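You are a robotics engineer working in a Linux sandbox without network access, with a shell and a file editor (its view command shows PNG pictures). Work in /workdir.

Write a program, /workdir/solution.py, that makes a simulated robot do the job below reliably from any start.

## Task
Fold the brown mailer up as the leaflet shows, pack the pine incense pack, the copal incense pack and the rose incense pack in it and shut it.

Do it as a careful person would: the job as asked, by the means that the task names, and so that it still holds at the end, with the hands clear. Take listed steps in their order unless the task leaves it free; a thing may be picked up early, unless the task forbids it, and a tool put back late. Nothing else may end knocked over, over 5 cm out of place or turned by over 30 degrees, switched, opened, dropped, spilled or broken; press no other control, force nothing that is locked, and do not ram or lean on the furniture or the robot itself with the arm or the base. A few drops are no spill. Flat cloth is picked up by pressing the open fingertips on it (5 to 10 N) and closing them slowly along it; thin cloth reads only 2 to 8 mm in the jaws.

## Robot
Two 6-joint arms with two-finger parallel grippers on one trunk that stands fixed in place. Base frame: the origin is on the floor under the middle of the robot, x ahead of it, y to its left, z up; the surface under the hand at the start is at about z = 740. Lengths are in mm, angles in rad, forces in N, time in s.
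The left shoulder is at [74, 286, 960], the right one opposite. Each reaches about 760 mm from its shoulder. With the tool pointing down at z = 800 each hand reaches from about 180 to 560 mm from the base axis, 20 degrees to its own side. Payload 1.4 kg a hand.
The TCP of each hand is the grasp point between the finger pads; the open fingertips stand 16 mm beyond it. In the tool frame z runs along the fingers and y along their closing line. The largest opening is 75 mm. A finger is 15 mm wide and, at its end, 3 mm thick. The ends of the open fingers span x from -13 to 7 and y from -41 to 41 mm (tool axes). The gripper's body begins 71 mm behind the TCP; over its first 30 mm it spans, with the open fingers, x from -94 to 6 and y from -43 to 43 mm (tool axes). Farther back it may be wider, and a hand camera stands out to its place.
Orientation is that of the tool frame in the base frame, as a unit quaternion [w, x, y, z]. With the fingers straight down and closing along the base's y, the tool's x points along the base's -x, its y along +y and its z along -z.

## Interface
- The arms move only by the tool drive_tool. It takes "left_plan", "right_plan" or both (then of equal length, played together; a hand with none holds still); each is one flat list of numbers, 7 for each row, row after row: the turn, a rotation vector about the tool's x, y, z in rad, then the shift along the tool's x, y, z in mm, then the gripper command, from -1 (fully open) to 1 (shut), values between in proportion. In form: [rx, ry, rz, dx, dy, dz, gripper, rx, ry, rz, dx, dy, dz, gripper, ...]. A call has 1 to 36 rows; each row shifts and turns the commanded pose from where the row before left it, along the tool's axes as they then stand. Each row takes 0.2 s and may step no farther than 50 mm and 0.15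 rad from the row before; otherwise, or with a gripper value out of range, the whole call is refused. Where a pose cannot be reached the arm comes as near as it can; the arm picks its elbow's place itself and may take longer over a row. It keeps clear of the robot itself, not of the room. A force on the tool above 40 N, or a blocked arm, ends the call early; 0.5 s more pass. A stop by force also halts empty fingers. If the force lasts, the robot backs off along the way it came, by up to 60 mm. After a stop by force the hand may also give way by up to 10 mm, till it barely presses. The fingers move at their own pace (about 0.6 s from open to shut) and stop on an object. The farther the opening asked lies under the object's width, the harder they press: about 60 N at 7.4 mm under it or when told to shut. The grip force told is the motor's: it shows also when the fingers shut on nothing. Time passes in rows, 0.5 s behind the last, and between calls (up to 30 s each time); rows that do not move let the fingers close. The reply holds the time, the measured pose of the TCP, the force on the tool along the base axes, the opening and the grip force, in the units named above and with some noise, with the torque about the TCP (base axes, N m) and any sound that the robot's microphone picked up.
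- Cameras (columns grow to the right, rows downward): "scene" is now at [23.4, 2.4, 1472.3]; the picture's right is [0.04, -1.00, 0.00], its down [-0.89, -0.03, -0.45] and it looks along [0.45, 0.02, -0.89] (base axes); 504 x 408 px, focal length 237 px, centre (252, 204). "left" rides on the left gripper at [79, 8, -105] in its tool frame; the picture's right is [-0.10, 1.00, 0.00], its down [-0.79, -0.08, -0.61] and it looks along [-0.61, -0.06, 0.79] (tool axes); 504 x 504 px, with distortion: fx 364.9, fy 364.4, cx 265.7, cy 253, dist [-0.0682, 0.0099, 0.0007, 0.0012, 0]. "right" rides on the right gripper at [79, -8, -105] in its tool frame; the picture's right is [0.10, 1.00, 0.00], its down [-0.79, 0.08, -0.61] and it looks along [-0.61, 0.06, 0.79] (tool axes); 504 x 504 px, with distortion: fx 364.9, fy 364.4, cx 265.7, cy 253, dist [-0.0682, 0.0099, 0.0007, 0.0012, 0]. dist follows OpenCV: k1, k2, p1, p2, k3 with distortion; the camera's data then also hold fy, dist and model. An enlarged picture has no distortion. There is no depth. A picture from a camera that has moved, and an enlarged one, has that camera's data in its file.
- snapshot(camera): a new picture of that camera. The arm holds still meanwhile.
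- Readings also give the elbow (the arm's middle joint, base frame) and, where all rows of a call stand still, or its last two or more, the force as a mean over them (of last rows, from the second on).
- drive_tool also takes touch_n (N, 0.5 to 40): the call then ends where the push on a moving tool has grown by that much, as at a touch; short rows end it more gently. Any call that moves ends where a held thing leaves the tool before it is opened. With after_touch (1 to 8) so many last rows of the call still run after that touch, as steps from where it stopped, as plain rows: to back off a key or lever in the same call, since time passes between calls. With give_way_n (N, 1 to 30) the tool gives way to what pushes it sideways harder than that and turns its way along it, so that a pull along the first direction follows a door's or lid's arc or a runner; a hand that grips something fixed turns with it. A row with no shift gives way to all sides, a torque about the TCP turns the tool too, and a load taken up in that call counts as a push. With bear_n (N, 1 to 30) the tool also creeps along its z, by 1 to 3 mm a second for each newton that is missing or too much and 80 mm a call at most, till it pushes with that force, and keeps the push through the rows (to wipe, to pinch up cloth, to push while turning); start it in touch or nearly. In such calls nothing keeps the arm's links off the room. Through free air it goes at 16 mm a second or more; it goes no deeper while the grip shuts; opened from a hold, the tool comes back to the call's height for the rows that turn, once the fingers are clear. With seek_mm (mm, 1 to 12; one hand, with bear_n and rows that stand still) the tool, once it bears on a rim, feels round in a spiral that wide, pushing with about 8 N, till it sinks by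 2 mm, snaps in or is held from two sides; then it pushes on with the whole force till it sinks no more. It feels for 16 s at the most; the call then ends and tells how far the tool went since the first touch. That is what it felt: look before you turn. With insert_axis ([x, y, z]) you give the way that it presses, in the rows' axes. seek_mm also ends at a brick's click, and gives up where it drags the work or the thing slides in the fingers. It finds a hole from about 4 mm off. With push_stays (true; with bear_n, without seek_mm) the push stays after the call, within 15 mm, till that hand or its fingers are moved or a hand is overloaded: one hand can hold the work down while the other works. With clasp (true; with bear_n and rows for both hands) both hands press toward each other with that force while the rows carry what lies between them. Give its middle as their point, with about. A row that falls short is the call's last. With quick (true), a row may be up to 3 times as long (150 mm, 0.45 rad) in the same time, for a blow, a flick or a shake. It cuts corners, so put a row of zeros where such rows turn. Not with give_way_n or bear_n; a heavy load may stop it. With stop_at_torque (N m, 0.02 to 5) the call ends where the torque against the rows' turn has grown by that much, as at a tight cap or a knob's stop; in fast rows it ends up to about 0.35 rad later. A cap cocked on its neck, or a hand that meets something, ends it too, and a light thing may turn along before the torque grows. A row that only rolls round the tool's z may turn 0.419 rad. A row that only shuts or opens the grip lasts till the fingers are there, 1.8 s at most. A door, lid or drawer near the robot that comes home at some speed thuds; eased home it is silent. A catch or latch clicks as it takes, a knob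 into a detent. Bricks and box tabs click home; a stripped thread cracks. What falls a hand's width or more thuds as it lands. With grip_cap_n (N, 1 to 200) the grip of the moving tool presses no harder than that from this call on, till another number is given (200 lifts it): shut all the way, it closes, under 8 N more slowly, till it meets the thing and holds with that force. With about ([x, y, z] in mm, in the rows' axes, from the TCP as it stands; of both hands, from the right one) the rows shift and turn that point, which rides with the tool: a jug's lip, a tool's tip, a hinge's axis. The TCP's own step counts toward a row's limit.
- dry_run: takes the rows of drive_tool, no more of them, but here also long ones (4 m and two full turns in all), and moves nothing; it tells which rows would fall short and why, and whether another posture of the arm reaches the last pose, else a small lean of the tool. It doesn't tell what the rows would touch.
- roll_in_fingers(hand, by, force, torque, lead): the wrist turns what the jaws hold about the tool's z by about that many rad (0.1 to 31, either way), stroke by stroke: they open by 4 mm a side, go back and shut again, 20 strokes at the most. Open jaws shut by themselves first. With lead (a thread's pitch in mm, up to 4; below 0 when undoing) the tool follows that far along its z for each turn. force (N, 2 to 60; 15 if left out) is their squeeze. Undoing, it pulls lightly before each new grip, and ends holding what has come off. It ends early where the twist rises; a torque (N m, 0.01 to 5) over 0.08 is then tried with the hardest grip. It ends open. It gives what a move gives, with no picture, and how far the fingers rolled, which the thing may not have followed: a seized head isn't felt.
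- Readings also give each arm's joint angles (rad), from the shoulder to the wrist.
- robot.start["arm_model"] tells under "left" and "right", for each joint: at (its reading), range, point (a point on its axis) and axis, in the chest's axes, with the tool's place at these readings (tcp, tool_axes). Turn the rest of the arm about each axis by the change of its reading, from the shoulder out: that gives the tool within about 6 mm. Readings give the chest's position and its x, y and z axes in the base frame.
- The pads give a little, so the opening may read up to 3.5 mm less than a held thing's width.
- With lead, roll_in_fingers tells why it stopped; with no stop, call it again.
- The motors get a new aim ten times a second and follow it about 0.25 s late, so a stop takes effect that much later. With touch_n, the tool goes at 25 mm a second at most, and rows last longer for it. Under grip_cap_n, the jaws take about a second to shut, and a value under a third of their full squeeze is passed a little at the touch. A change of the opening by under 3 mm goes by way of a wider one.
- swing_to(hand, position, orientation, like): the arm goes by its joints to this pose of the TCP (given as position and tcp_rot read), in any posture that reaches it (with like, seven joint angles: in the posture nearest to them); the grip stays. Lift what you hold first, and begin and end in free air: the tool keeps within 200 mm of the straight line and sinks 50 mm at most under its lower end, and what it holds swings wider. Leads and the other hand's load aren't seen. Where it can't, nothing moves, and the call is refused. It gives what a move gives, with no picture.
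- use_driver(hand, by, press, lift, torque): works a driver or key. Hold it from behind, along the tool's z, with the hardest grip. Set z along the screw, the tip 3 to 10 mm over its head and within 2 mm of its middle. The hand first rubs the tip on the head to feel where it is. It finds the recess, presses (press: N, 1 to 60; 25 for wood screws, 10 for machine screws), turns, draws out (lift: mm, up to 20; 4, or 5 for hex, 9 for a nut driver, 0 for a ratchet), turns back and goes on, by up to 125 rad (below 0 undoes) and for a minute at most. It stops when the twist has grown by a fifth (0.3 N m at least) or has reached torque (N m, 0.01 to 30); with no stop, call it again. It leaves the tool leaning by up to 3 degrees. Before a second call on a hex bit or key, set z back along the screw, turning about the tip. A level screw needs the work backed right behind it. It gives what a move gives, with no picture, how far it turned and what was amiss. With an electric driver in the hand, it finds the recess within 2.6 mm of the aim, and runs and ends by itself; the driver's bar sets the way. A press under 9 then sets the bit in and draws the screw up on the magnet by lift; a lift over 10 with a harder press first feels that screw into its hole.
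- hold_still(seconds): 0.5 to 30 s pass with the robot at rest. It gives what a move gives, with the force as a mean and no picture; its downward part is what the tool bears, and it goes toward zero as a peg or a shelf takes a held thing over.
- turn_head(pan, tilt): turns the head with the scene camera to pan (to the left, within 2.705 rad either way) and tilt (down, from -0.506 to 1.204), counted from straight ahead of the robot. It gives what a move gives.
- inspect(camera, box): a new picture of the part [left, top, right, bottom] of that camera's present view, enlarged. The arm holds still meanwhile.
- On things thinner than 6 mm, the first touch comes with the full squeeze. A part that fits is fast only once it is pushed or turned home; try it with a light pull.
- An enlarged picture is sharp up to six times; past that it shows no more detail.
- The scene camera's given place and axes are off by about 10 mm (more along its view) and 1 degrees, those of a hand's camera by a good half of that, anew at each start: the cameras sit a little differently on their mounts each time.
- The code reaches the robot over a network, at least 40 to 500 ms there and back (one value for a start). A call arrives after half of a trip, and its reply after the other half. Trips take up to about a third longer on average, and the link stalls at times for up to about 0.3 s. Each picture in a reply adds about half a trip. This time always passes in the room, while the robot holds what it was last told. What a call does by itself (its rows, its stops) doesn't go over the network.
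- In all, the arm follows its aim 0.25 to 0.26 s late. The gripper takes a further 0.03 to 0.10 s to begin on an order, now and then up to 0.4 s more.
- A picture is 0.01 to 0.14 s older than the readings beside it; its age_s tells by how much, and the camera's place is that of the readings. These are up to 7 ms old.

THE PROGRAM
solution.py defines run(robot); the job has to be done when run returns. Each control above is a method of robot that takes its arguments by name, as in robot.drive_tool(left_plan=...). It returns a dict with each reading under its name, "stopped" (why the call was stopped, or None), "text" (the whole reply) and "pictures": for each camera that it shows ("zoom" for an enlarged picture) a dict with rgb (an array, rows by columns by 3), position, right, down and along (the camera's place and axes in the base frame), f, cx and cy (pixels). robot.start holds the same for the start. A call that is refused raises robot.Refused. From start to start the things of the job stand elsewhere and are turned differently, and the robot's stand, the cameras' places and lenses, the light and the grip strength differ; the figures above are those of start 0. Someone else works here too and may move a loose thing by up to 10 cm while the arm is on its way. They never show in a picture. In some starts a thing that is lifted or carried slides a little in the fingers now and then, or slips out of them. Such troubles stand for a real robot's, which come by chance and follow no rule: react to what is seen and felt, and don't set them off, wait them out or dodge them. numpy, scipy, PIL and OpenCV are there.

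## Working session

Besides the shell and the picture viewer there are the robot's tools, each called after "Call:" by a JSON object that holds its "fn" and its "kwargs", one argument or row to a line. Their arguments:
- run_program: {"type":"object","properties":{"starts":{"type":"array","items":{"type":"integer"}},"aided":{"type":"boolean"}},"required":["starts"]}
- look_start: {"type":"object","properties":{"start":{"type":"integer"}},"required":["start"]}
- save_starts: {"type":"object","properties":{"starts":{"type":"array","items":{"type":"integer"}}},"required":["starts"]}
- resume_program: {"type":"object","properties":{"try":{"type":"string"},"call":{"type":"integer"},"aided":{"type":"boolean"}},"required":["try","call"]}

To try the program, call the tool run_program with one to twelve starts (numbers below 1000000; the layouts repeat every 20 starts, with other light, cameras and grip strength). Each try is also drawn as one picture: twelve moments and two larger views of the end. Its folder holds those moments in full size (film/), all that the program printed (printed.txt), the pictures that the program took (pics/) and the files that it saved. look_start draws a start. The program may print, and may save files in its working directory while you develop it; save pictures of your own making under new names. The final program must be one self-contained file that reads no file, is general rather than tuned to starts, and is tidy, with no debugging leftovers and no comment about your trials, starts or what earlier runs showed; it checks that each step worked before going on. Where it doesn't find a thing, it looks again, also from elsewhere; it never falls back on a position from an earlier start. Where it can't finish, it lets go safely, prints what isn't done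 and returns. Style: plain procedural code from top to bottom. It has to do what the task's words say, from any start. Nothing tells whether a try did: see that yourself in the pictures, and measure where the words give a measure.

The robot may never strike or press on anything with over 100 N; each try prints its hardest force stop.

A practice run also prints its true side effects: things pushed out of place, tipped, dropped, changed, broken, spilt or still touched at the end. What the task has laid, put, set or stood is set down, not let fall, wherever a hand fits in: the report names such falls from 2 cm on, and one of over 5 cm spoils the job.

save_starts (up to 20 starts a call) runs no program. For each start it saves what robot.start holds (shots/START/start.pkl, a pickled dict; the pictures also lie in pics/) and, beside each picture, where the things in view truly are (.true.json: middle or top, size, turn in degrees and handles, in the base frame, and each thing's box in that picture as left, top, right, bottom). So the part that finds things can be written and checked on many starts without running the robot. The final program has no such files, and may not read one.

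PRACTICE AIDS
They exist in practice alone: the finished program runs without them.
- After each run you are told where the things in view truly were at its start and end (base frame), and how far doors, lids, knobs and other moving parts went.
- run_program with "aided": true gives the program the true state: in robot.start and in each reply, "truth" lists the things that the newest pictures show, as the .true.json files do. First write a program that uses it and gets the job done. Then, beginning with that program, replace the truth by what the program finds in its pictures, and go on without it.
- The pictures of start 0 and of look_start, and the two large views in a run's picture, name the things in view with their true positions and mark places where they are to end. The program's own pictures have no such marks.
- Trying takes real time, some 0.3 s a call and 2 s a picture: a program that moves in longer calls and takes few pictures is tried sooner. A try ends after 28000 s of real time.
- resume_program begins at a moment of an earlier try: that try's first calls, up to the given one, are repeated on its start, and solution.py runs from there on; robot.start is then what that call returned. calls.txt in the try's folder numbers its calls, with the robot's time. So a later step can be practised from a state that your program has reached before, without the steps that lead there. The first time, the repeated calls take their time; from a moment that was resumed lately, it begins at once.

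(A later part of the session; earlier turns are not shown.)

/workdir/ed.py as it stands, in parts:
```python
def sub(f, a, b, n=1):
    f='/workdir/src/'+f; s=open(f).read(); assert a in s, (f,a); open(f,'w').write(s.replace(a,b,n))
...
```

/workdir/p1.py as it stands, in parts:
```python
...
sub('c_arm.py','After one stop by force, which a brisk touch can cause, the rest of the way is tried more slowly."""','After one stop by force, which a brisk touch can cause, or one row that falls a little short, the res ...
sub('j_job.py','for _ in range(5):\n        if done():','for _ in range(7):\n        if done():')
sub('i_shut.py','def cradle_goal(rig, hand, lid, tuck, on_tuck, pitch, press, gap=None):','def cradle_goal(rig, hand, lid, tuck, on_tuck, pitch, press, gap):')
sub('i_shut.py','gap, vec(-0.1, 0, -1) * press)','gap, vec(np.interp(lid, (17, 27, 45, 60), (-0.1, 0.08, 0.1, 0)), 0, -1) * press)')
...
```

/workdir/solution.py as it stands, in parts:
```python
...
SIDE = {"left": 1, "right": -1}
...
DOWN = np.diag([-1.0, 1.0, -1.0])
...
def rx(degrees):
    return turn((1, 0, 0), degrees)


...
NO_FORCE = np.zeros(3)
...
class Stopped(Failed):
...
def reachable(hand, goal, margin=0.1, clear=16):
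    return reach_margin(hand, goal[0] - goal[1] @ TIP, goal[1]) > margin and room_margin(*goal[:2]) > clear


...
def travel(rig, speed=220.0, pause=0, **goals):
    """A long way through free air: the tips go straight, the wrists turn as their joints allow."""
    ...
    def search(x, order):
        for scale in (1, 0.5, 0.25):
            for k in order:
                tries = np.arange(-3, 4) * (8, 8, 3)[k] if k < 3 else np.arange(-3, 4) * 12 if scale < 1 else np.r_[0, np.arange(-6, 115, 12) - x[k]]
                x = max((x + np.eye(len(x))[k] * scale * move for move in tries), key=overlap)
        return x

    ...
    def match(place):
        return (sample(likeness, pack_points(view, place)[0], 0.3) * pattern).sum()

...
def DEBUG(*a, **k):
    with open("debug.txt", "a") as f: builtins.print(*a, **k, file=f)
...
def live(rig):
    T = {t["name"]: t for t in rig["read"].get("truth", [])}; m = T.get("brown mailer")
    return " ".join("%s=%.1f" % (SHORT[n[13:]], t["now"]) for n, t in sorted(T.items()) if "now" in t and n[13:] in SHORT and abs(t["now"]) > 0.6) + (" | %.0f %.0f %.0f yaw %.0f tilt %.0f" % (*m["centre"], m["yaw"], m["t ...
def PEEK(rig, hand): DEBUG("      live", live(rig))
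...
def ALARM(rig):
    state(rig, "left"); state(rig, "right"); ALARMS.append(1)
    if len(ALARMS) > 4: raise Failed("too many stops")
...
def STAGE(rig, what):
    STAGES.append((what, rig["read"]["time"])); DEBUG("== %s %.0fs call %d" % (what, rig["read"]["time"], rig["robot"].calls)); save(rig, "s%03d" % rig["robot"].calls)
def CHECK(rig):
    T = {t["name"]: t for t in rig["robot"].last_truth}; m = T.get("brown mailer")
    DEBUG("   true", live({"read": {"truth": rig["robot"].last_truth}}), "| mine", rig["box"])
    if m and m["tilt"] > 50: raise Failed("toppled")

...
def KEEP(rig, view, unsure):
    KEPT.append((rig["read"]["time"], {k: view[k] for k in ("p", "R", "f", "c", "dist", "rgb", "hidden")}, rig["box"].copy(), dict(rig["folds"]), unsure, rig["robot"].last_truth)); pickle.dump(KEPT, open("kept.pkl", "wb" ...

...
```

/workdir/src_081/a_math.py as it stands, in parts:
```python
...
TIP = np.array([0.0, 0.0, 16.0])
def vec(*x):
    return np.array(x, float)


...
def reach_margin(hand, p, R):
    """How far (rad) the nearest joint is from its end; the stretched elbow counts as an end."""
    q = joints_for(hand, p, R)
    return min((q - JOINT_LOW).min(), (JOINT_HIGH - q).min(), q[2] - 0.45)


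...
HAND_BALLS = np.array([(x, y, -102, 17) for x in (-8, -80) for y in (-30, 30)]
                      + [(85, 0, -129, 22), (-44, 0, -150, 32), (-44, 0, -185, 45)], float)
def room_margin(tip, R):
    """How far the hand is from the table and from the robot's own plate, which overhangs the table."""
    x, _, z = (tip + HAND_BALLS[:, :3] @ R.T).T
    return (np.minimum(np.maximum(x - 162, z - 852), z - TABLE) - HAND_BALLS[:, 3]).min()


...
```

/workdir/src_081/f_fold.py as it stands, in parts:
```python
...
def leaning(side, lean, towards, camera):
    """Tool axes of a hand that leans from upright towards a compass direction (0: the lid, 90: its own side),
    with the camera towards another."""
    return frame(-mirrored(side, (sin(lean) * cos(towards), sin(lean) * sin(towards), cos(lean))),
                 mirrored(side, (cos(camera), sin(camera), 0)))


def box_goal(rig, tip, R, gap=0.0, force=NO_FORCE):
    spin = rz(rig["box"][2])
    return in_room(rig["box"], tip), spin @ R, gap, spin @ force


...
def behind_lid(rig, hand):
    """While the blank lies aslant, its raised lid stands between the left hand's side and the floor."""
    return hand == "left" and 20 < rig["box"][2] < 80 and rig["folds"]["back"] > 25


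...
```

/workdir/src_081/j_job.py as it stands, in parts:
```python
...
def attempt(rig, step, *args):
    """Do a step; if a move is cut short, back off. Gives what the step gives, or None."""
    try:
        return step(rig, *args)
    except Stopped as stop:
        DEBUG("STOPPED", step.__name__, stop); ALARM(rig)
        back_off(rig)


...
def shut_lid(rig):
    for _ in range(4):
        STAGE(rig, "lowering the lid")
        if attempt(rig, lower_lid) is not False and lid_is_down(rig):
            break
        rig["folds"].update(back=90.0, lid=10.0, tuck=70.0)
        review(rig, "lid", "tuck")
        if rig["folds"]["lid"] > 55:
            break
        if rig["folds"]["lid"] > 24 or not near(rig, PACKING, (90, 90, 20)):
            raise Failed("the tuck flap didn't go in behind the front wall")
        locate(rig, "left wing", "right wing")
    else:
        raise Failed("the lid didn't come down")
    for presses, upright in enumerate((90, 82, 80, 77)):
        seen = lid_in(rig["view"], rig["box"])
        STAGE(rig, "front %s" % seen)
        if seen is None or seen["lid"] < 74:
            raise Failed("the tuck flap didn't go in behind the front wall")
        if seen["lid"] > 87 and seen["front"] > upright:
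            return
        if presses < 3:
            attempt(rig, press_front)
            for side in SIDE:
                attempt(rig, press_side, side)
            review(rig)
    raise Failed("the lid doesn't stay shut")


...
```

```bash
cd /workdir && cat src/f_fold.py
```

```text
# ---------------------------------------------------------------- folding: shared means
# Places and directions are written for the left side and mirrored for the right.

CREASE_STIFFNESS = 0.064
PINCH_PRESS = 24.0
HOLD_PRESS = 24.0
ASLANT = 329.0, 49.0
STRAIGHT = 376.0
TURNED = vec(385, 5, 110)
PACKING = vec(384, 0, -4)


def mirrored(side, point):
    return vec(*point) * (1, SIDE[side], 1)


def mirrored_axes(side, R):
    return frame(mirrored(side, R[:, 2]), mirrored(side, R[:, 0]))


def leaning(side, lean, towards, camera):
    """Tool axes of a hand that leans from upright towards a compass direction (0: the lid, 90: its own side),
    with the camera towards another."""
    return frame(-mirrored(side, (sin(lean) * cos(towards), sin(lean) * sin(towards), cos(lean))),
                 mirrored(side, (cos(camera), sin(camera), 0)))


def box_goal(rig, tip, R, gap=0.0, force=NO_FORCE):
    spin = rz(rig["box"][2])
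    return in_room(rig["box"], tip), spin @ R, gap, spin @ force


def tip_in_box(rig, hand):
    return in_box(rig["box"], tip_pose(rig, hand)[0])


def set_after(angle):
    """The angle to which a crease springs back from a fold."""
    return float(np.clip(min(0.66 * angle - 12, 0.5 * angle - 2), 0, 71))


def crease_moment(name, rest, angle):
    """What it takes (N mm) to hold a crease that rests at one angle at another."""
    _, crease, outward, outline = PANELS[name]
    ends = [p @ vec(outward[1], outward[0]) for p in np.array(outline) if abs((p - crease) @ outward) < 0.1]
    return CREASE_STIFFNESS * np.ptp(ends) * max(angle - max(rest, set_after(angle)), 0)


def above(goal, height):
    """The same pose without force, drawn back along the fingers until it is this high over the table."""
    tip, R, gap, _ = goal
    return tip - R[:, 2] * (TABLE + height - tip[2]) / -R[2, 2], R, gap, NO_FORCE


def lifted(goal, height):
    return vec(*goal[0][:2], TABLE + height), goal[1], goal[2], NO_FORCE


def behind_lid(rig, hand):
    """While the blank lies aslant, its raised lid stands between the left hand's side and the floor."""
    return hand == "left" and 20 < rig["box"][2] < 80 and rig["folds"]["back"] > 25


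def hold_down(rig, hand, point, R, press=HOLD_PRESS, hover=14, level=CARD):
    """Pin the mailer to the table with shut fingertips."""
    goal = box_goal(rig, (*point, level + 3), R)
    travel(rig, **{hand: lifted(goal, 190 if behind_lid(rig, hand) else max(min(110, rig["goal"][hand][0][2] - TABLE), level + 45))})
    drive(rig, **{hand: [lifted(goal, level - CARD + hover)]})
    settle(rig, hand)
    rig["hold"] = hand, goal, press
    drive(rig, 70, **{hand: [goal, holding(rig, NO_FORCE)]})


def holding(rig, push):
    """The holding hand's goal while the other hand pushes the mailer with this force."""
    _, (tip, R, gap, _), press = rig["hold"]
    return tip, R, gap, vec(-0.7 * push[0], -0.7 * push[1], -press)


def drive_held(rig, speed, hand, path, **options):
    return drive(rig, speed, **options, **{hand: path, rig["hold"][0]: [holding(rig, goal[3]) for goal in path]})


def let_go(rig, height=110):
    hand, goal, _ = rig.pop("hold")
    free = goal[0], goal[1], 0.0, NO_FORCE
    drive(rig, 150, **{hand: [goal, free, moved(rig, hand, free, (0, 0, 14)), lifted(free, 190 if behind_lid(rig, hand) else height)]})


def stand_aside(rig, *hands):
    """The hands go out of the head camera's way, turning only once they are past the lid."""
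    near = {hand: 170 - SIDE[hand] * in_box(rig["box"], rig["goal"][hand][0])[1] for hand in hands or SIDE}
    if max(near.values()) > 40 and rig["folds"]["back"] > 70 and abs(rig["box"][2]) < 30:
        drive(rig, 220, **{hand: [moved(rig, hand, rig["goal"][hand], (0, max(way, 0), 0))] for hand, way in near.items()})
    travel(rig, **{hand: (vec(330, rig["box"][1] / 2 + 340 * SIDE[hand], 900 + 40 * behind_lid(rig, hand)), rx(-20 * SIDE[hand]) @ DOWN, rig["goal"][hand][2], NO_FORCE)
                   for hand in near})


def slide(rig, target):
    """Two fingertips on the table, set in notches of the blank's outline, take it along to a place (x, y, turn).

    The hands lean away from their shoulders as far as they reach, because then the tips neither dig in nor jump."""
    start = rig["box"]
    forwards = in_box(start, in_room(target, (0, -158, 0)))[0] > 0
    notches = {"left": vec(123, 134, 0), "right": vec(-55 if forwards else 55, -162, 0)}
    if in_room(start, notches["right"])[0] < 215:
        notches["right"], target = vec(123, -134, 0), (start + target) / 2

    def place(share):
        return start + (target - start) * (share ** (1.5 if target[0] > start[0] else 0.7), share, share)

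    def tip_goal(hand, tilt, share, height=0, press=0, pull=0):
        tip = in_room(place(share), notches[hand] + (0, 0, height))
        ahead = in_room(place(share), notches[hand]) - in_room(place(max(share - 0.1, 0)), notches[hand])
        R = turn(np.cross((0, 0, 1), tip - shoulder(hand)), tilt) @ rz(place(share)[2] / 2) @ leaning(hand, 9, 90, 90)
        return tip, R, 0.0, pull * ahead / max(np.linalg.norm(ahead), 0.7) - (0, 0, press)

    tilts = {hand: [next((tilt for tilt in range(24, -40, -3) if reachable(hand, tip_goal(hand, tilt, share), 0.28)), 24)
                    for share in (0, 0.5, 1)] for hand in SIDE}

    def both(*stages):
        return {hand: [tip_goal(hand, np.interp(stage[0], (0, 0.5, 1), tilt), *stage) for stage in stages] for hand, tilt in tilts.items()}

    travel(rig, **{hand: path[0] for hand, path in both((0, 80)).items()})
    drive(rig, 160, **both((0, 12)))
    settle(rig, *SIDE)
    drive(rig, 24, **both((0, 0, 2.5)))
    DEBUG("   table", [tip_in_box(rig, hand) for hand in SIDE], notches["right"])
    drive(rig, 60, pause=2, **both(*[(share, 0, 2.8, 2.4) for share in np.linspace(0.05, 1, 8)]))
    for _ in range(3):
        lags = {hand: (rig["goal"][hand][0] - tip_pose(rig, hand)[0]) * (1, 1, 0) for hand in SIDE}
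        DEBUG("   slide", start, target, tilts, [tip_pose(rig, hand)[0] - rig["goal"][hand][0] for hand in SIDE], live(rig))
        if max(np.linalg.norm(lag) for lag in lags.values()) < 6:
            break
        drive(rig, 60, pause=2, **{hand: [(*rig["goal"][hand][:3], rig["goal"][hand][3] + np.clip(0.11 * lag, -2, 2))] for hand, lag in lags.items()})
    rig["box"] = np.array(target, float)
    stood = {hand: (*tip_pose(rig, hand), 0.0, NO_FORCE) for hand in SIDE}
    drive(rig, 110, **{hand: [goal, moved(rig, hand, goal, (0, 6, 12)), moved(rig, hand, goal, (0, 14, 80))] for hand, goal in stood.items()})


def pinch_up(rig, side, name, edge, outward, camera, lean, roll, squeeze):
    """Raise a flat flap: one fingertip pins its crease, the other pinches its edge, and the hand rolls; tells if the pinch held."""
    out, span, wide, lead = vec(*outward, 0), 69.0, 73.0, 0.5
    upright = frame(-vec(*vec(*camera) * sin(lean), cos(lean)), (*camera, 0))
    away = rz(rig["box"][2]) @ mirrored(side, out)

    def rolled(angle, gap, press, rise=0, inwards=0):
        spin = turn(np.cross(out, (0, 0, 1)), angle + lead)
        inner = vec(*edge, CARD + rise) - out * (wide - 3.5 if angle < 0 else span - 1)
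        return box_goal(rig, mirrored(side, inner + spin @ out * (gap or span - 3) / 2),
                        mirrored_axes(side, spin @ upright), gap, mirrored(side, -inwards * out - (0, 0, press)))

    over = rolled(-2.5, wide, 0)
    travel(rig, **{side: above(over, 60)})
    drive(rig, **{side: [above(over, 9)]})
    settle(rig, side)
    wanted = 0.0
    for retry in range(5):
        over = rolled(-2.5, wide, 0)
        drive(rig, 70, **{side: [over, above(over, 11)] * (retry > 0) + [over, rolled(-2.5, wide, PINCH_PRESS)]})
        # The inner fingertip has to bear its share, or it slides when the jaws shut; the wrist's torque tells.
        for _ in range(4):
            drive(rig, 70, pause=1, **{side: [rolled(-2.5, wide, PINCH_PRESS, 0, 4)]})
            tip, R = tip_pose(rig, side)
            slope = np.degrees(R[2, 1] * np.sign(R[:, 1] @ away))
            outer_load = np.cross(away, (0, 0, 1)) @ rig["read"][side + "_ft_torque"]
            DEBUG("   load %.2f lead %.1f slope %.1f miss %.1f" % (outer_load, lead, slope, (tip - over[0]) @ away))
            if -0.55 < outer_load < 0.4:
                break
            lead += np.clip(1.5 * (outer_load + 0.1) + max(-2 - slope, 0), -2, 3)
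        # The jaws slope by the card's thickness if the outer fingertip stands on the table.
        miss, on_card = (tip - over[0]) @ away, slope > -1
        if abs(miss - wanted) < 3 and not on_card:
            break
        if on_card:
            wanted = max(wanted, miss + 3.5)
        rig["trim"][side] = rig["trim"][side] - 0.8 * (miss - wanted) * away
    while roll > 34 and not reachable(side, rolled(roll, 0.0, 0), clear=0):
        roll -= 2
    angles = np.linspace(6, roll, 7)
    grip(rig, side, 0.0, squeeze)
    for speed, part in ((12, (-0.1, 2)), (55, angles[:3]), (55, angles[3:]), (0, ())):
        gap = rig["read"][side + "_opening"]
        DEBUG("   pinch gap", gap, live(rig))
        if gap < span - 11:
            tip, R = tip_pose(rig, side)
            drive(rig, 140, cap=200, **{side: [above((tip, R, min(gap + 8, wide), NO_FORCE), tip[2] - TABLE + 12), above(over, 100)]})
            return False
        if speed:
            drive(rig, speed, **{side: [rolled(a, 0.0, PINCH_PRESS - 4 * (a > 3), 0, 3 * (a < 3)) for a in part]})
    rest = rig["folds"][name] = set_after(roll)
    drive(rig, 140, **{side: [rolled((roll + rest) / 2, 0.0, PINCH_PRESS - 2), rolled(rest, 0.0, 10)]})
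    grip(rig, side, 75.0)
    last = rolled(rest, 75.0, 0, 2)
    drive(rig, 140, cap=200, **{side: [last, above(last, 100)]})
    return True


def push_goal(rig, folds, name, spot, R, moment, lever, riding=(0, 0), clear=0.0):
    """Where shut fingertips push a panel at a flat spot, and with what force.

    While the panel lies flatter than riding[1] degrees its edge, at spot, rides on the fingers riding[0] behind their tips."""
    outward, normal = panel_directions(folds, name)
    back, face = panel_directions(dict(folds, **{name: max(folds[name], riding[1])}), name)
    stand_off = CARD / 2 + clear + 6.3 * abs(face @ R[:, 0]) + 2.7 * abs(face @ R[:, 1])
    tip = on_panel(folds, name, (*spot, CARD / 2)) - riding[0] * back - stand_off * face
    return box_goal(rig, tip, R, 0.0, 0.7 * moment / lever * normal)


def push_fold(rig, hand, name, goal_at, target, corrections=3):
    """Push a panel round to the target angle and ease it back; goal_at gives the hand's goal for an angle and a moment."""
    rest = rig["folds"][name]
    path = [goal_at(a, crease_moment(name, rest, a)) for a in np.linspace(rest, target, int((target - rest) / 12) + 2)]
    drive_held(rig, 90, hand, path)
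    goal, normal = path[-1], unit(path[-1][0] - goal_at(target - 2, crease_moment(name, rest, target))[0])
    for _ in range(corrections):
        short = (goal[0] - tip_pose(rig, hand)[0]) @ normal
        DEBUG("   push", name, "short %.1f" % short, "miss", in_box(rig["box"], goal[0]) - tip_in_box(rig, hand), rig["read"][hand + "_force"], goal[3])
        if short < 3:
            break
        goal = (*goal[:3], goal[3] + normal * min(0.3 * short, 3))
        drive_held(rig, 90, hand, [goal])
    PEEK(rig, hand)
    rest = max(rest, set_after(target))
    angles = np.linspace(target, rest - 7, int((target - rest) / 15) + 2)[1:]
    drive_held(rig, 160, hand, [goal_at(a, 0.6 * crease_moment(name, rest, a)) for a in angles])
    rig["folds"][name] = rest


def moved(rig, side, goal, step):
    """A goal without force, shifted by a step in the mailer's axes."""
    return goal[0] + rz(rig["box"][2]) @ mirrored(side, step), goal[1], goal[2], NO_FORCE


# ---------------------------------------------------------------- folding the tray

def lift_strip(rig, side):
    return pinch_up(rig, side, side + " inner", (-26, 260), (0, 1), (-1, 0), 14, 48, 10)


def lift_front(rig):
    hand = "left" if rig["box"][1] > -32 else "right"
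    return pinch_up(rig, hand, "front", (-118.5, -60 * SIDE[hand]), (-1, 0), (0, 1), 12, 40, 14)


def lid_corner_goal(rig, side, angle, moment):
    """Shut fingertips under the lid as it carries the back wall along: at its far corner, where there is most room,
    then nearer to the wall, so that the lid itself bends less."""
    u, v = np.interp(angle, (50, 92), (211, 145)), np.interp(angle, (30, 85), (84, -50))
    folds = dict(rig["folds"], back=angle, lid=moment * (u - 118.7) / (u - 47.5) / 18)
    return push_goal(rig, folds, "lid", (u, v * SIDE[side]), leaning(side, np.interp(angle, (6, 28), (58, 75)), 50, 130),
                     moment, u - 50, clear=np.interp(angle, (25, 80), (7, 2)))


def reach_under_lid(rig, side, angle):
    start = lid_corner_goal(rig, side, angle, 0)
    outside = moved(rig, side, start, (30, 42, 4))
    travel(rig, **{side: lifted(outside, max(110, outside[0][2] - TABLE))})
    drive(rig, 160, **{side: [moved(rig, side, outside, (0, 0, 10))]})
    settle(rig, side)
    drive(rig, 80, **{side: [outside, start]})


def push_lid_up(rig, side, target):
    for _ in range(2):
        push_fold(rig, side, "back", lambda angle, moment: lid_corner_goal(rig, side, angle, moment), target, 0)
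    drive(rig, 200, **{side: [moved(rig, side, rig["goal"][side], (40, 75, 0))]})


def lift_back(rig):
    """Pressing the raised front wall flat tips the blank, so that the other hand gets under the lid and pushes it up."""
    angle = max(rig["folds"]["back"], 7.0)
    if angle < 12:
        hold_down(rig, "right", (-90, -30), leaning("right", 24, 110, 120), 8, 28)
        reach_under_lid(rig, "left", angle); PEEK(rig, 0)
        let_go(rig, 40)
    hold_down(rig, "right", (-9, -88), leaning("right", 43, 140, 130), 19, 24)
    if angle >= 12:
        reach_under_lid(rig, "left", angle)
    rig["folds"]["back"] = angle
    push_lid_up(rig, "left", 114)
    let_go(rig)


def push_front(rig, side, target):
    """One push on the front wall from outside, as deep under its edge as the fingers get."""
    depth = min(71 * sin(rig["folds"]["front"]) - 3, 26)

    def goal_at(angle, moment):
        return push_goal(rig, dict(rig["folds"], front=angle), "front", (-118.5, -74), ry(-13) @ rz(-90) @ DOWN, moment / 2,
                         71 - depth * (angle > 64), (depth, 64))

    outside = moved(rig, side, goal_at(rig["folds"]["front"], 0), (-8 - 0.45 * depth, 0, 0))
    travel(rig, **{side: lifted(outside, 100)})
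    drive(rig, 140, **{side: [moved(rig, side, outside, (0, 0, 14))]})
    settle(rig, side)
    drive(rig, 80, **{side: [outside]})
    push_fold(rig, side, "front", goal_at, target)
    outside = moved(rig, side, rig["goal"][side], (-10, 0, 0))
    drive(rig, 200, **{side: [outside, lifted(outside, 100)]})


def push_ear(rig, side, wall, target):
    """Turn an ear in, from under its edge."""
    name, end = "%s %s ear" % (side, wall), {"front": -1, "back": 1}[wall]
    R = leaning(side, 46, 109, 160) if wall == "back" else leaning(side, 38, 82, 186)

    def goal_at(angle, moment):
        return push_goal(rig, dict(rig["folds"], **{name: angle}), name, (end * 89, 153 * SIDE[side]), R, moment,
                         43 - 16 * (angle > 50), (16, 50))

    start = goal_at(rig["folds"][name], 0)
    outside = moved(rig, side, start, (0, 26, 0))
    travel(rig, **{side: lifted(outside, 110)})
    drive(rig, 160, **{side: [outside]})
    settle(rig, side)
    drive(rig, 90, **{side: [start]})
    push_fold(rig, side, name, goal_at, target)
    outside = moved(rig, side, rig["goal"][side], (0, 22, 5))
    drive(rig, 200, **{side: [outside, above(outside, 110)]})


# The roll of a side wall: the folds of outer wall, top and inner wall; how far from its crease one fingertip touches
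# the inner wall; the hand's lean and opening; the force that it exerts (inwards, upwards).
ROLL = np.array([
    (0, 0, 8, 51, 36, 0, 0, 0), (12, 4, 22, 48, 40, 0, 0.3, 0.6), (30, 8, 36, 48, 47, 20, 0.8, 0.7),
    (46, 9, 40, 52, 53, 75, 1.2, 0.3), (62, 10, 45, 55, 55, 75, 1.5, -0.5), (74, 14, 56, 56, 48, 75, 1.2, -1.5),
    (80, 20, 72, 56, 33, 68, 1.3, -2.8), (83, 26, 86, 55, 26, 59, 1.3, -3.2), (85, 32, 100, 53, 15, 46, 1, -3),
    (88, 42, 113, 50, 3, 28, 0, -1), (90, 70, 107, 48, 0, 12, 0, 0)])
# Seating the rolled wall with the palm: the jaws' opening, the push and the hand's tilt.
SEATING = ((8.8, 20, 14), (8.8, 26, 14), (8.8, 31, 14), (13, 31, 14), (8.8, 31, 17), (13, 33, 12), (7.5, 33, 14), (13, 34, 17), (8.8, 34, 11))


def roll_goal(rig, side, outer, top, inner, reach, lean, gap, inwards, upwards):
    folds = dict(rig["folds"], **{side + " outer": outer, side + " top": top, side + " inner": inner})
    R = rx(-lean * SIDE[side]) @ DOWN
    touch = on_panel(folds, side + " inner", (-31, (191.1 + reach) * SIDE[side], -2.5 * (outer + top + inner < 140)))
    return box_goal(rig, touch + R[:, 1] * SIDE[side] * gap / 2, R, gap, mirrored(side, (0, -inwards, upwards))), folds


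def roll_side(rig, side):
    """Raise the outer wall and roll the inner one over the ears until its tab clicks into the floor."""
    path = [roll_goal(rig, side, *row)[0] for row in ROLL]
    outside = moved(rig, side, lifted(path[0], 7), (0, 28, 0))
    travel(rig, **{side: lifted(outside, 70)})
    drive(rig, 140, **{side: [lifted(outside, 14)]})
    settle(rig, side)
    drive(rig, 70, **{side: [outside, path[0]]})
    drive_held(rig, 70, side, path[1:])
    DEBUG("   roll miss", in_box(rig["box"], path[-1][0]) - tip_in_box(rig, side), live(rig))

    def seated(height, gap, press, tilt=14):
        return box_goal(rig, mirrored(side, (-32, 110, height)), ry(tilt) @ DOWN, gap, vec(0, 0, -press))

    clicks = rig["clicks"]
    drive_held(rig, 70, side, [seated(26, 8.8, 0), seated(7, 8.8, 10)])
    for gap, press, tilt in SEATING:
        drive_held(rig, 60, side, [seated(7, gap, press, tilt)], pause=1)
        DEBUG("   press", press, tip_in_box(rig, side), rig["read"][side + "_force"], live(rig))
        if rig["clicks"] > clicks and press > 20 and gap < 9:
            break
    rig["folds"].update({"%s %s" % (side, name): 90.0 for name in ("outer", "top", "inner", "front ear", "back ear")})
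    drive_held(rig, 120, side, [seated(12, 8.8, 0), seated(16, 26, 0), seated(40, 26, 0, 0), seated(110, 26, 0, -10)])
    return rig["clicks"] > clicks


def front_grip(rig, inner=-47.5, gap=0.0, force=NO_FORCE):
    """Upright jaws astride the front wall, the inner fingertip on the floor, the camera towards the wall's nearer end."""
    return box_goal(rig, (inner - gap / 2, rig["along"], CARD + 2), frame((0, 0, -1), (0, rig["along"], 0)), gap, vec(*force))


def keep_front(rig, hand):
    """The hand has the front wall in its jaws: it tells where the mailer is and holds it from now on."""
    drive(rig, 100, pause=1, **{hand: [front_grip(rig, force=(0, 0, -14))]})
    tip, R = tip_pose(rig, hand)
    spin = np.degrees(rotvec(R @ rig["goal"][hand][1].T)[2])
    rig["box"] = vec(*(tip + rz(spin) @ (in_room(rig["box"], (0, 0, 0)) - rig["goal"][hand][0]))[:2], rig["box"][2] + spin)
    DEBUG("   box", rig["box"], rig["read"][hand + "_opening"], live(rig))
    rig["hold"] = hand, front_grip(rig), 20


def square_front(rig):
    """Shut the right jaws on the leaning front wall, so that its ears snap under the side walls' tops."""
    rig["along"] = -20
    over = front_grip(rig, -36, 72.0)
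    travel(rig, right=lifted(over, 100))
    settle(rig, "right")
    drive(rig, 110, right=[over, front_grip(rig, -36, 72.0, (0, 0, -8))])
    drive(rig, 35, cap=200, right=[front_grip(rig, -42, 40.0, (-1, 0, -12)), front_grip(rig, -45, 22.0, (-2, 0, -18))])
    for twist, press in ((5, 25), (8, 29), (11, 32), (13, 32)):
        drive(rig, 45, pause=2, right=[front_grip(rig, force=(-twist, 0, -press))])
        tilt = np.degrees(np.arcsin((tip_pose(rig, "right")[1][:, 2] @ rz(rig["box"][2]))[0]))
        DEBUG("   square", twist, "tilt %.1f" % tilt, tip_in_box(rig, "right"), rig["read"]["right_opening"], live(rig))
        if tilt < 3 and 1 < rig["read"]["right_opening"] < 5:
            break
    else:
        raise Stopped("the front wall didn't snap upright")
    rig["folds"]["front"] = 90.0
    keep_front(rig, "right")


def prop_lid(rig):
    """Push the lid up as far as the back wall goes easily; its ears keep it there, and the tray no longer tips backwards."""
    rest = rig["folds"]["back"]
    reach_under_lid(rig, "left", rest - 5)
    drive_held(rig, 90, "left", [lid_corner_goal(rig, "left", angle, crease_moment("back", rest, angle)) for angle in np.linspace(rest, 78, 5)])
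    PEEK(rig, 0)
    drive(rig, 200, left=[moved(rig, "left", rig["goal"]["left"], (45, 10, 0)), moved(rig, "left", rig["goal"]["left"], (90, 75, 0))])
    PEEK(rig, 0)
    rig["folds"]["back"] = 72.0


def open_on_front(rig):
    return front_grip(rig, -33.5, min(28.0 + 90 * cos(rig["folds"]["front"]), 75.0))


def take_front(rig, hand, along=20):
    rig["along"] = along
    over = open_on_front(rig)
    travel(rig, **{hand: lifted(over, 100)})
    settle(rig, hand)
    drive(rig, 130, **{hand: [lifted(over, 12)]})
    drive(rig, 45, **{hand: [lifted(over, 5), lifted(front_grip(rig, -42, 10.0), 5)]})
    if not 1 < grip(rig, hand, 0.0) < 9:
        raise Stopped("the front wall isn't in the jaws")
    keep_front(rig, hand)


def leave_front(rig):
    """The outer finger gives way, so that the wall's spring doesn't shift the mailer."""
    hand, goal, _ = rig.pop("hold")
    over = open_on_front(rig)
    drive(rig, 80, pause=1, **{hand: [goal, lifted(front_grip(rig, -46, over[2]), 7)]})
    drive(rig, 130, **{hand: [lifted(over, 30), lifted(over, 110)]})


def carry(rig, *places):
    """Carry the mailer by its front wall through some places (x, y, turn)."""
    hand, places = rig["hold"][0], (rig["box"], *places)
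    way = [lifted(front_grip(dict(rig, box=a + (b - a) * share)), CARD + 9) for a, b in zip(places, places[1:]) for share in np.linspace(0, 1, 7)]
    drive(rig, 110, **{hand: way})
    settle(rig, hand)
    rig["box"] = np.array(places[-1], float)
    keep_front(rig, hand)


def over_lid(rig, u, gap):
    """The left hand above the upright lid of the mailer that is turned to the left."""
    return in_room(rig["box"], (u, 10, 252)), ry(-24) @ DOWN, gap, NO_FORCE


def square_back(rig):
    """With the lid to the left, push the back wall upright until its ears snap under the side walls' tops."""
    def pusher(u, force=0):
        return box_goal(rig, (u, -5, 63), leaning("left", 82, 0, 90), 0.0, vec(-force, 0, 0))

    start = 62 + 63 / np.tan(np.radians(rig["folds"]["back"] - 6))
    behind = max(start + 70, 80 + 228 * cos(rig["folds"]["back"] - 6))
    travel(rig, left=lifted(pusher(behind), 130))
    drive(rig, 160, left=[lifted(pusher(behind - 20), 70), pusher(start + 10)])
    settle(rig, "left")
    drive(rig, 70, left=[pusher(start), pusher(68, 4)], right=[front_grip(rig, force=(0, 0, -28))])
    for force in (13, 18, 22, 26, 30):
        drive(rig, 70, pause=1, left=[pusher(54, force)], right=[front_grip(rig, force=(0.2 * force, 0, -28))])
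        width = (tip_in_box(rig, "left") - tip_in_box(rig, "right"))[0]
        DEBUG("   square", force, "width %.1f" % width, tip_in_box(rig, "left"), tip_in_box(rig, "right"), live(rig))
        if width < 96:
            break
    rig["folds"].update(back=90.0 if width < 96 else 76.0, front=83.0)
    drive(rig, 160, left=[pusher(56), pusher(90), lifted(pusher(130), 130)], right=[front_grip(rig, force=(0, 0, -14))])
```

```bash
cd /workdir && grep -n "def room_margin" -A22 src/a_math.py; grep -n "out of reach" -B3 -A6 runs/081_start234/debug.txt | cut -c1-260 | head -50; grep -n "DEBUG\|PEEK\|CHECK\|STAGE\|KEEP\|ALARM" src/[abdegh]_*.py | cut -c1-220; head -20 src/a_math.py
```

```text
111:def room_margin(tip, R):
112-    """How far the hand is from the table and from the robot's own plate, which overhangs the table."""
113-    x, _, z = (tip + HAND_BALLS[:, :3] @ R.T).T
114-    return (np.minimum(np.maximum(x - 162, z - 852), z - TABLE) - HAND_BALLS[:, 3]).min()
115-
116-
117-def links_at(hand, q):
118-    R, t, links = np.eye(3), shoulder(hand), []
119-    for point, axis, angle in zip(JOINT_POINT, JOINT_AXIS, q):
120-        step = rot(axis * angle)
121-        t = t + R @ (point - step @ point)
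122-        R = R @ step
123-        links.append((R, t))
124-    return links
125-
126-
127-def tool_at(hand, q):
128-    R, t = links_at(hand, q)[-1]
129-    return t + R @ (JOINT_POINT[5] + WRIST_TO_TCP), R
130-
131-
132-def weight_torques(hand, q):
133-    links = links_at(hand, q)
209-   locate [ 1.5 -0.1 -0.1] {'lid': 66, 'tuck': 86, 'back': 90} missed 0.001
210-   true Lfe=89.3 Lt=80.6 Rt=79.8 | 362 1 741 yaw -89 tilt 0 | mine [366.2  -1.    0.4]
211-== front {'front': np.float64(79.0), 'lid': np.float64(94.0)} 1018s call 537
212:   !! 1033s right hand out of reach, approached as far as the arm can: row 2 (row 2: the arm would meet the robot's body; short by 18.0 mm and 0.0 rad)
213:STOPPED press_front out of reach, approached as far as the arm can: row 2 (row 2: the arm would meet the robot's body; short by 18.0 mm and 0.0 rad)
214- left aim [ 8.  2. 80.] at [ 7.3  6.1 74. ] F [1.0, 1.1, 20.7] gap 0.0  
215- right aim [-76.  -4.  56.] at [-81.2  -4.6  70. ] F [0.5, 0.2, 2.2] gap 0.0  
216-   top [-12.4 111.6  73.6] B=86.6 F=79.3 Lbe=89.4 Lfe=89.5 Li=96.6 Lw=93.2 Lo=89.6 Ltop=83.7 LID=92.7 Rfe=89.3 TUCK=85.3 | 365 0 741 yaw -89 tilt 0
217-   top [ -14.  -109.2   70.1] B=86.5 F=79.3 Ltop=82.8 LID=92.6 Rbe=89.4 Rfe=89.4 Ri=97.1 Rw=93.1 Ro=89.6 Rtop=83.0 TUCK=85.4 | 365 0 741 yaw -89 tilt 0
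218-   locate [ 2.7 -0.6  0.4] {'back': 86, 'lid': 88} missed 0.001
219-   true Lt=82.8 Rfe=89.4 Rt=82.5 | 365 0 741 yaw -89 tilt 0 | mine [368.9  -1.6   0.8]
src/d_cal.py:58:    DEBUG(hand, len(sightings), "rms %.2f" % misses.std(), np.degrees(rig["cal"][hand][:6]), misses[-4:])
src/d_cal.py:79:        DEBUG("box", box, again, matches, rig["read"]["time"])
src/e_track.py:140:        DEBUG("   locate", box - rig["box"], {name: round(folds[name]) for name in (*unsure, "back", "lid")}, "missed %.3f" % missed); KEEP(rig, view, unsure)
src/g_packsee.py:104:    DEBUG("   packs", *["%s %.2f" % pack for pack in found if pack[1] > 0.25])
src/h_pack.py:39:        DEBUG("   pack", place, lean, seen - place, "%.2f" % match)
src/h_pack.py:178:    DEBUG("   in hand", by_far_end(view, vec(0, 0, 0)))
src/h_pack.py:212:    DEBUG("   put", tip_in_box(rig, hand), rig["read"][hand + "_opening"], live(rig))
"""Fold a roll-end mailer with two arms, pack three incense packs in it and shut it."""
import re
from itertools import islice

import cv2
import numpy as np
from scipy.ndimage import map_coordinates
from scipy.optimize import least_squares
from scipy.spatial.transform import Rotation

# ---------------------------------------------------------------- geometry (mm, degrees)

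TABLE = 740.0
SIDE = {"left": 1, "right": -1}
OTHER = {"left": "right", "right": "left"}
DOWN = np.diag([-1.0, 1.0, -1.0])
TIP = np.array([0.0, 0.0, 16.0])


def vec(*x):
```

```bash
cd /workdir && sed -n 165,185p src/h_pack.py; sed -n 30,45p src/h_pack.py; sed -n 50,83p src/d_cal.py; cat > /tmp/t.py <<'E'
import sys; sys.path.insert(0,'/workdir')
src=''.join(open('/workdir/src/'+f).read() for f in ('a_math.py','b_see.py','c_arm.py','d_cal.py','e_track.py','f_fold.py'))
exec(src)
print(HAND_BALLS)
for x in (350,365,384,400):
  for tw in (160,150,140,130,120):
    rig={"box":vec(x,0,0)}
    out=[]
    for u,z in ((-80,100),(-76,56),(-58,56),(-85,110)):
        g=box_goal(rig,(u,-4,z),leaning("right",40,tw,80))
        out.append("%5.0f/%.2f"%(room_margin(*g[:2]),reach_margin("right",g[0]-g[1]@TIP,g[1])))
    print(x,tw,*out)
E
python3 /tmp/t.py
```

```text
        view = look_down(rig, vec(400, rig["box"][1], TABLE), 600)
        packs = [place for place in packs_in(view, rig["packs"]) if (abs(in_box(rig["box"], (*place[:2], 0))[:2]) > (85, 135)).any()][:count]
        if len(packs) == count:
            rig["packs"] = list(packs)
            break
    return view, packs


def slid_in_hand(rig, hand, lean):
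    """How far a held pack has slid away from the camera, along its length."""
    tip, R, _, _ = pack_goal(hand, vec(0, 0, 0), lean, 4, 0.0)
    place, axes = true_mount(hand, rig["cal"][hand])
    view = dict(look(rig, hand), p=tip + R @ (place - TIP), R=R @ axes)
    DEBUG("   in hand", by_far_end(view, vec(0, 0, 0)))
    return by_far_end(view, vec(0, 0, 0))[0]


def in_tray(rig, hand, lean, along, height, gap=0.0, press=0):
    """Jaws across the tray; the hand leans towards the front wall, so that its wrist keeps clear of the upright lid."""
    R = mirrored_axes(hand, ry(-19) @ rz(-90) @ ry(-lean) @ DOWN)
    return box_goal(rig, mirrored(hand, (5, along, height)), R, gap, vec(0, 0, -press))


def pick_pack(rig, hand, place, lean):
    """Pick a pack up if the hand's camera finds it at or near the place where it was seen."""
    for _ in range(2):
        travel(rig, pause=1, **{hand: pack_goal(hand, place, lean, 90, PACK_GAP, 40)})
        view = look(rig, hand)
        seen, match = fit_pack(view, pack_map(view), place)
        seen = by_far_end(view, seen)
        DEBUG("   pack", place, lean, seen - place, "%.2f" % match)
        if match < 0.4:
            return False
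        if abs(seen - place).max() < 20:
            break
        place = seen
    else:
            sightings.append((read, *sighting(view, box, found[1], found[0])))
            if len(sightings) in (1, 2, 4, 7):
                cal, _ = fit_arm(hand, cal, sightings)
    travel(rig, **{hand: park_pose(hand)})
    if len(sightings) < 7:
        return False
    rig["cal"][hand], misses = fit_arm(hand, cal, sightings, fingertip_pixels([s[0] for s in sightings]))
    rig["goal"][hand] = (*tip_pose(rig, hand), 75.0, NO_FORCE)
    DEBUG(hand, len(sightings), "rms %.2f" % misses.std(), np.degrees(rig["cal"][hand][:6]), misses[-4:])
    return misses.std() < 2.5


def centre_on_arms(rig):
    """Shift the room's axes so that the robot stands where it says it does."""
    shift = (rig["cal"]["left"][13:15] + rig["cal"]["right"][13:15]) / 2
    rig["box"][:2] -= shift
    rig["scene"][3:5] -= shift
    for hand in SIDE:
        rig["cal"][hand][13:15] -= shift
        restart_from_here(rig, hand, 75.0)


def survey(rig):
    """Find the blank and calibrate both arms; again if the blank has been moved meanwhile."""
    travel(rig, **{hand: park_pose(hand) for hand in SIDE})
    for _ in range(3):
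        box = find_blank(rig)
        done = all(calibrate(rig, hand, box) for hand in SIDE)
        again, matches = fit_blank(look_down(rig, in_room(box, (70, 0, 0)), 330), box, (6, 3))
        DEBUG("box", box, again, matches, rig["read"]["time"])
        if done and matches > 100 and abs(again - box).max() < 1.5:
            rig["box"] = box
            return centre_on_arms(rig)
    raise Failed("the blank could not be measured")
[[  -8.  -30. -102.   17.]
 [  -8.   30. -102.   17.]
 [ -80.  -30. -102.   17.]
 [ -80.   30. -102.   17.]
 [  85.    0. -129.   22.]
 [ -44.    0. -150.   32.]
 [ -44.    0. -185.   45.]]
350 160    31/0.79    -7/0.74     9/0.76    41/0.80
350 150    32/0.69     0/0.64     9/0.66    42/0.70
350 140    34/0.62     8/0.56    11/0.59    44/0.63
350 130    36/0.57    17/0.52    17/0.55    46/0.58
350 120    38/0.56    26/0.50    26/0.54    48/0.57
365 160    31/0.80     6/0.75    24/0.78    41/0.81
365 150    32/0.70     6/0.66    24/0.68    42/0.72
365 140    34/0.64     8/0.59    26/0.62    44/0.65
365 130    36/0.60    17/0.54    31/0.58    46/0.60
365 120    44/0.59    26/0.53    39/0.58    48/0.60
384 160    37/0.82    25/0.78    31/0.80    41/0.83
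384 150    43/0.73    25/0.69    35/0.72    42/0.74
384 140    48/0.67    27/0.62    43/0.66    44/0.67
384 130    55/0.63    32/0.58    50/0.63    50/0.64
384 120    63/0.63    40/0.58    58/0.63    58/0.64
400 160    37/0.84    31/0.80    45/0.83    47/0.85
400 150    44/0.76    35/0.71    48/0.75    54/0.76
400 140    52/0.70    41/0.65    52/0.69    59/0.70
400 130    61/0.67    48/0.62    56/0.67    66/0.67
400 120    70/0.67    56/0.62    60/0.67    74/0.68
```

```bash
cd /workdir && cat > /tmp/p.py <<'E'
from ed import *
sub('i_shut.py','''    def pusher(u, force=0):
        return box_goal(rig, (u, -4, 56), leaning("right", 40, 160, 80), 0.0, vec(force, 0, -0.3 * force))
''','''    leans = [leaning("right", 40, towards, 80) for towards in (160, 145, 130, 120)]
    R = next((R for R in leans if reachable("right", box_goal(rig, (-76, -4, 56), R))), leans[-1])

    def pusher(u, force=0):
        return box_goal(rig, (u, -4, 56), R, 0.0, vec(force, 0, -0.3 * force))
''')
sub('j_job.py','seen["lid"] < 74','seen["lid"] < 70')
sub('j_job.py','''    except Stopped as stop:
        DEBUG("STOPPED", step.__name__, stop); ALARM(rig)
''','''    except Stopped as stop:
        print("%s was cut short: %s" % (step.__name__, stop))
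        DEBUG("STOPPED", step.__name__, stop); ALARM(rig)
''')
sub('f_fold.py','''    travel(rig, **{hand: (vec(330, rig["box"][1] / 2 + 340 * SIDE[hand], 900 + 40 * behind_lid(rig, hand)), rx(-20 * SIDE[hand]) @ DOWN, rig["goal"][hand][2], NO_FORCE)
                   for hand in near})
''','''    travel(rig, **{hand: (vec(330, rig["box"][1] / 2 + 340 * SIDE[hand], 900 + 40 * behind_lid(rig, hand)),
                          rx(-20 * SIDE[hand]) @ DOWN, rig["goal"][hand][2], NO_FORCE) for hand in near})
''')
E
PYTHONPATH=. python3 /tmp/p.py
cat > mkfinal.py <<'E'
import glob, re, ast
HOOK = r"(DEBUG|PEEK|CHECK|STAGE|KEEP|ALARM)\("
out = []
for f in sorted(glob.glob("/workdir/src/[a-z]_*.py")):
    lines = []
    for line in open(f).read().split("\n"):
        if re.match(r"\s*" + HOOK, line): continue
        lines.append(re.sub(r"; " + HOOK + r".*$", "", line).rstrip())
    out.append("\n".join(lines).strip("\n"))
text = "\n\n\n".join(out) + "\n"
text = re.sub(r"\n{4,}", "\n\n\n", text)
assert not re.search(HOOK, text) and "live(" not in text and "truth" not in text
ast.parse(text)
open("/workdir/solution.py", "w").write(text); open("/workdir/final.py", "w").write(text)
print(len(text.split("\n")), "lines; longest", sorted(len(l) for l in text.split("\n"))[-12:])
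# unused names
tree = ast.parse(text)
used = {n.id for n in ast.walk(tree) if isinstance(n, ast.Name) and isinstance(n.ctx, ast.Load)}
for n in tree.body:
    names = [n.name] if isinstance(n, (ast.FunctionDef, ast.ClassDef)) else [t.id for t in ast.walk(n) if isinstance(t, ast.Name) and isinstance(t.ctx, ast.Store)] if isinstance(n, ast.Assign) else [a.asname or a.name for a in n.names] if isinstance(n, (ast.Import, ast.ImportFrom)) else []
    for x in names:
        if x not in used and x != "run": print("unused global", x)
for fn in ast.walk(tree):
    if isinstance(fn, ast.FunctionDef):
        loads = {n.id for n in ast.walk(fn) if isinstance(n, ast.Name) and isinstance(n.ctx, ast.Load)}
        stores = {n.id for n in ast.walk(fn) if isinstance(n, ast.Name) and isinstance(n.ctx, ast.Store)} | {a.arg for a in fn.args.args}
        if stores - loads - {"_"}: print("unused in", fn.name, stores - loads - {"_"})
import builtins
defined = {n.id for n in ast.walk(tree) if isinstance(n, ast.Name) and isinstance(n.ctx, ast.Store)} | {n.name for n in ast.walk(tree) if isinstance(n, (ast.FunctionDef, ast.ClassDef, ast.ExceptHandler))} | {n.arg for n in ast.walk(tree) if isinstance(n, ast.arg)} | {a.asname or a.name for n in tree.body if isinstance(n, (ast.Import, ast.ImportFrom)) for a in n.names}
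print("undefined", used - defined - set(dir(builtins)))
E
python3 mkfinal.py; cat e.py; cat ef.py; sed -n 1,60p fake.py
```

```text
2137 lines; longest [144, 144, 145, 146, 147, 149, 149, 149, 150, 151, 152, 168]
unused global outline_score
unused in push_goal {'outward'}
undefined set()
def main(robot):
    _run(robot)
def main(robot):
    rig = cached(robot)
    for _, stage in JOB[1:]: stage(rig)
"""Offline run of solution.py against a perfect robot: reports reach, arm-arm, room and panel clearance."""
import sys, numpy as np, runpy, clr, cv2
from scipy.spatial.transform import Rotation
G = runpy.run_path('solution.py'); g = G['run'].__globals__
def capsules(hand, gap):
    s = clr.SIDE[hand]; h = gap / 2; L = []
    for k in (-1, 1):
        L += [('fs', 6, (2, k*(h+2), 14), (-2, k*(h+10), -55), 4), ('fb', 6, (-3, k*(h+2), 14), (-70, k*(h+10), -62), 4), ('rail', 6, (-44+k*34, -28, -86), (-44+k*34, 28, -86), 12)]
    L += [('motor', 6, (-44, 0, -105), (-44, 0, -150), 28), ('stalk', 6, (-10, 0, -135), (80, 8*s, -115), 5), ('cam', 6, (80, 8*s, -115), (80, 8*s, -115), 20),
          ('j5', 3, (-40, 0, 583), (-110, 0, 583), 41), ('l4', 3, (-80, 0, 583), (-40, 0, 509), 30), ('j4', 2, (-40, -12, 509), (-40, 12, 509), 42), ('fore', 2, (-40, 0, 509), (-40, 0, 310), 35),
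          ('upper', 1, (20, 0, 0), (20, 0, 264), 35)]
    return L
def cloud(hand, p, R, gap):
    P, r, N = [], [], []
    for d in np.arange(10, 88, 7.):
        th = np.interp(d, [0, 30, 65, 87], [2.5, 6.5, 25, 29])
        for x in np.linspace(6, -(6 + .84 * d), int(3 + d / 8)):
            for y in (gap / 2, gap / 2 + th):
                for k in (-1, 1): P.append((x, k * y, 16 - d)); r.append(0); N.append('finger%d' % d)
    for x in np.linspace(-90, 2, 9):
        for y in np.linspace(-39, 39, 8):
            for z in (-75, -97): P.append((x, y, z)); r.append(4); N.append('rail')
    P = list(np.array(P) @ R.T + p); C = [c for c in capsules(hand, gap) if c[0] not in ('fs', 'fb', 'rail', 'upper')]
    A, B, rr = clr.world(hand, p, R, C)
    for a, b, q, c in zip(A, B, rr, C):
        for t in np.linspace(0, 1, 6): P.append(a + (b - a) * t); r.append(q); N.append(c[0])
    return np.array(P), np.array(r), N
SIGNED = []
def panel_dist(P, folds, name):
    R, t = g['placing'](folds, name); L = (P - t) @ R; O = np.array(g['PANELS'][name][3], float); a = O; b = np.roll(O, -1, 0); d = b - a
    rel = L[:, None, :2] - a; s = np.clip((rel * d).sum(-1) / (d * d).sum(-1), 0, 1); e = np.linalg.norm(rel - s[..., None] * d, axis=-1).min(1)
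    cross = ((a[:, 1] > L[:, None, 1]) != (b[:, 1] > L[:, None, 1])) & (L[:, None, 0] < a[:, 0] + (L[:, None, 1] - a[:, 1]) * d[:, 0] / (d[:, 1] + 1e-12))
    e[cross.sum(1) % 2 == 1] = 0
    d = np.hypot(e, L[:, 2] - 1.5) - 1.5
    return np.where((e == 0) & (L[:, 2] < 1.5), L[:, 2] - 3, d) if name in SIGNED else d
def check(pose, gap, box=None, folds=None):
    W = {h: clr.world(h, *pose[h], capsules(h, gap[h])) for h in pose}; o = {}
    if len(W) == 2:
        a, b = W['left'], W['right']; d = clr.segdist(a[0], a[1], b[0], b[1]) - a[2][:, None] - b[2][None]
        i, j = np.unravel_index(d.argmin(), d.shape); N = [c[0] for c in capsules('left', 0)]
        o['arms'] = (d.min(), N[i] + '-' + N[j])
    for h in pose:
        q = clr.joints_for(h, *pose[h]); m = np.minimum(q - clr.JOINT_LOW, clr.JOINT_HIGH - q); m[2] = min(m[2], q[2] - 0.3)
        o[h[0] + 'reach'] = (np.degrees(m.min()), 'J%d' % (m.argmin() + 1))
        P, r, N = cloud(h, *pose[h], gap[h])
        d = np.maximum(P[:, 0] - 160, P[:, 2] - 850) - r; o[h[0] + 'plate'] = (d.min(), N[d.argmin()])
        d = np.maximum(P[:, 1] + 400, P[:, 2] - 782) - r; o[h[0] + 'rack'] = (d.min(), N[d.argmin()])
        body = np.array([n[:6] != 'finger' or int(n[6:]) > 40 for n in N])
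        d = np.where(body, P[:, 2] - 740 - r, 99); o[h[0] + 'table'] = (d.min(), N[d.argmin()])
        if folds is not None:
            Pb = g['in_box'](box, P); best = (99, '')
            for name in g['PANELS']:
                if name == 'floor': continue
                d = np.where(body, panel_dist(Pb, folds, name) - r, 99)
                if d.min() < best[0]: best = (d.min(), N[d.argmin()] + '/' + name)
            o[h[0] + 'panel'] = best
    return o
LIM = dict(rrack=12, arms=8, lreach=6, rreach=6, lplate=10, rplate=10, ltable=18, rtable=18, lpanel=4, rpanel=4)
class Fake:
    class Refused(Exception): pass
```

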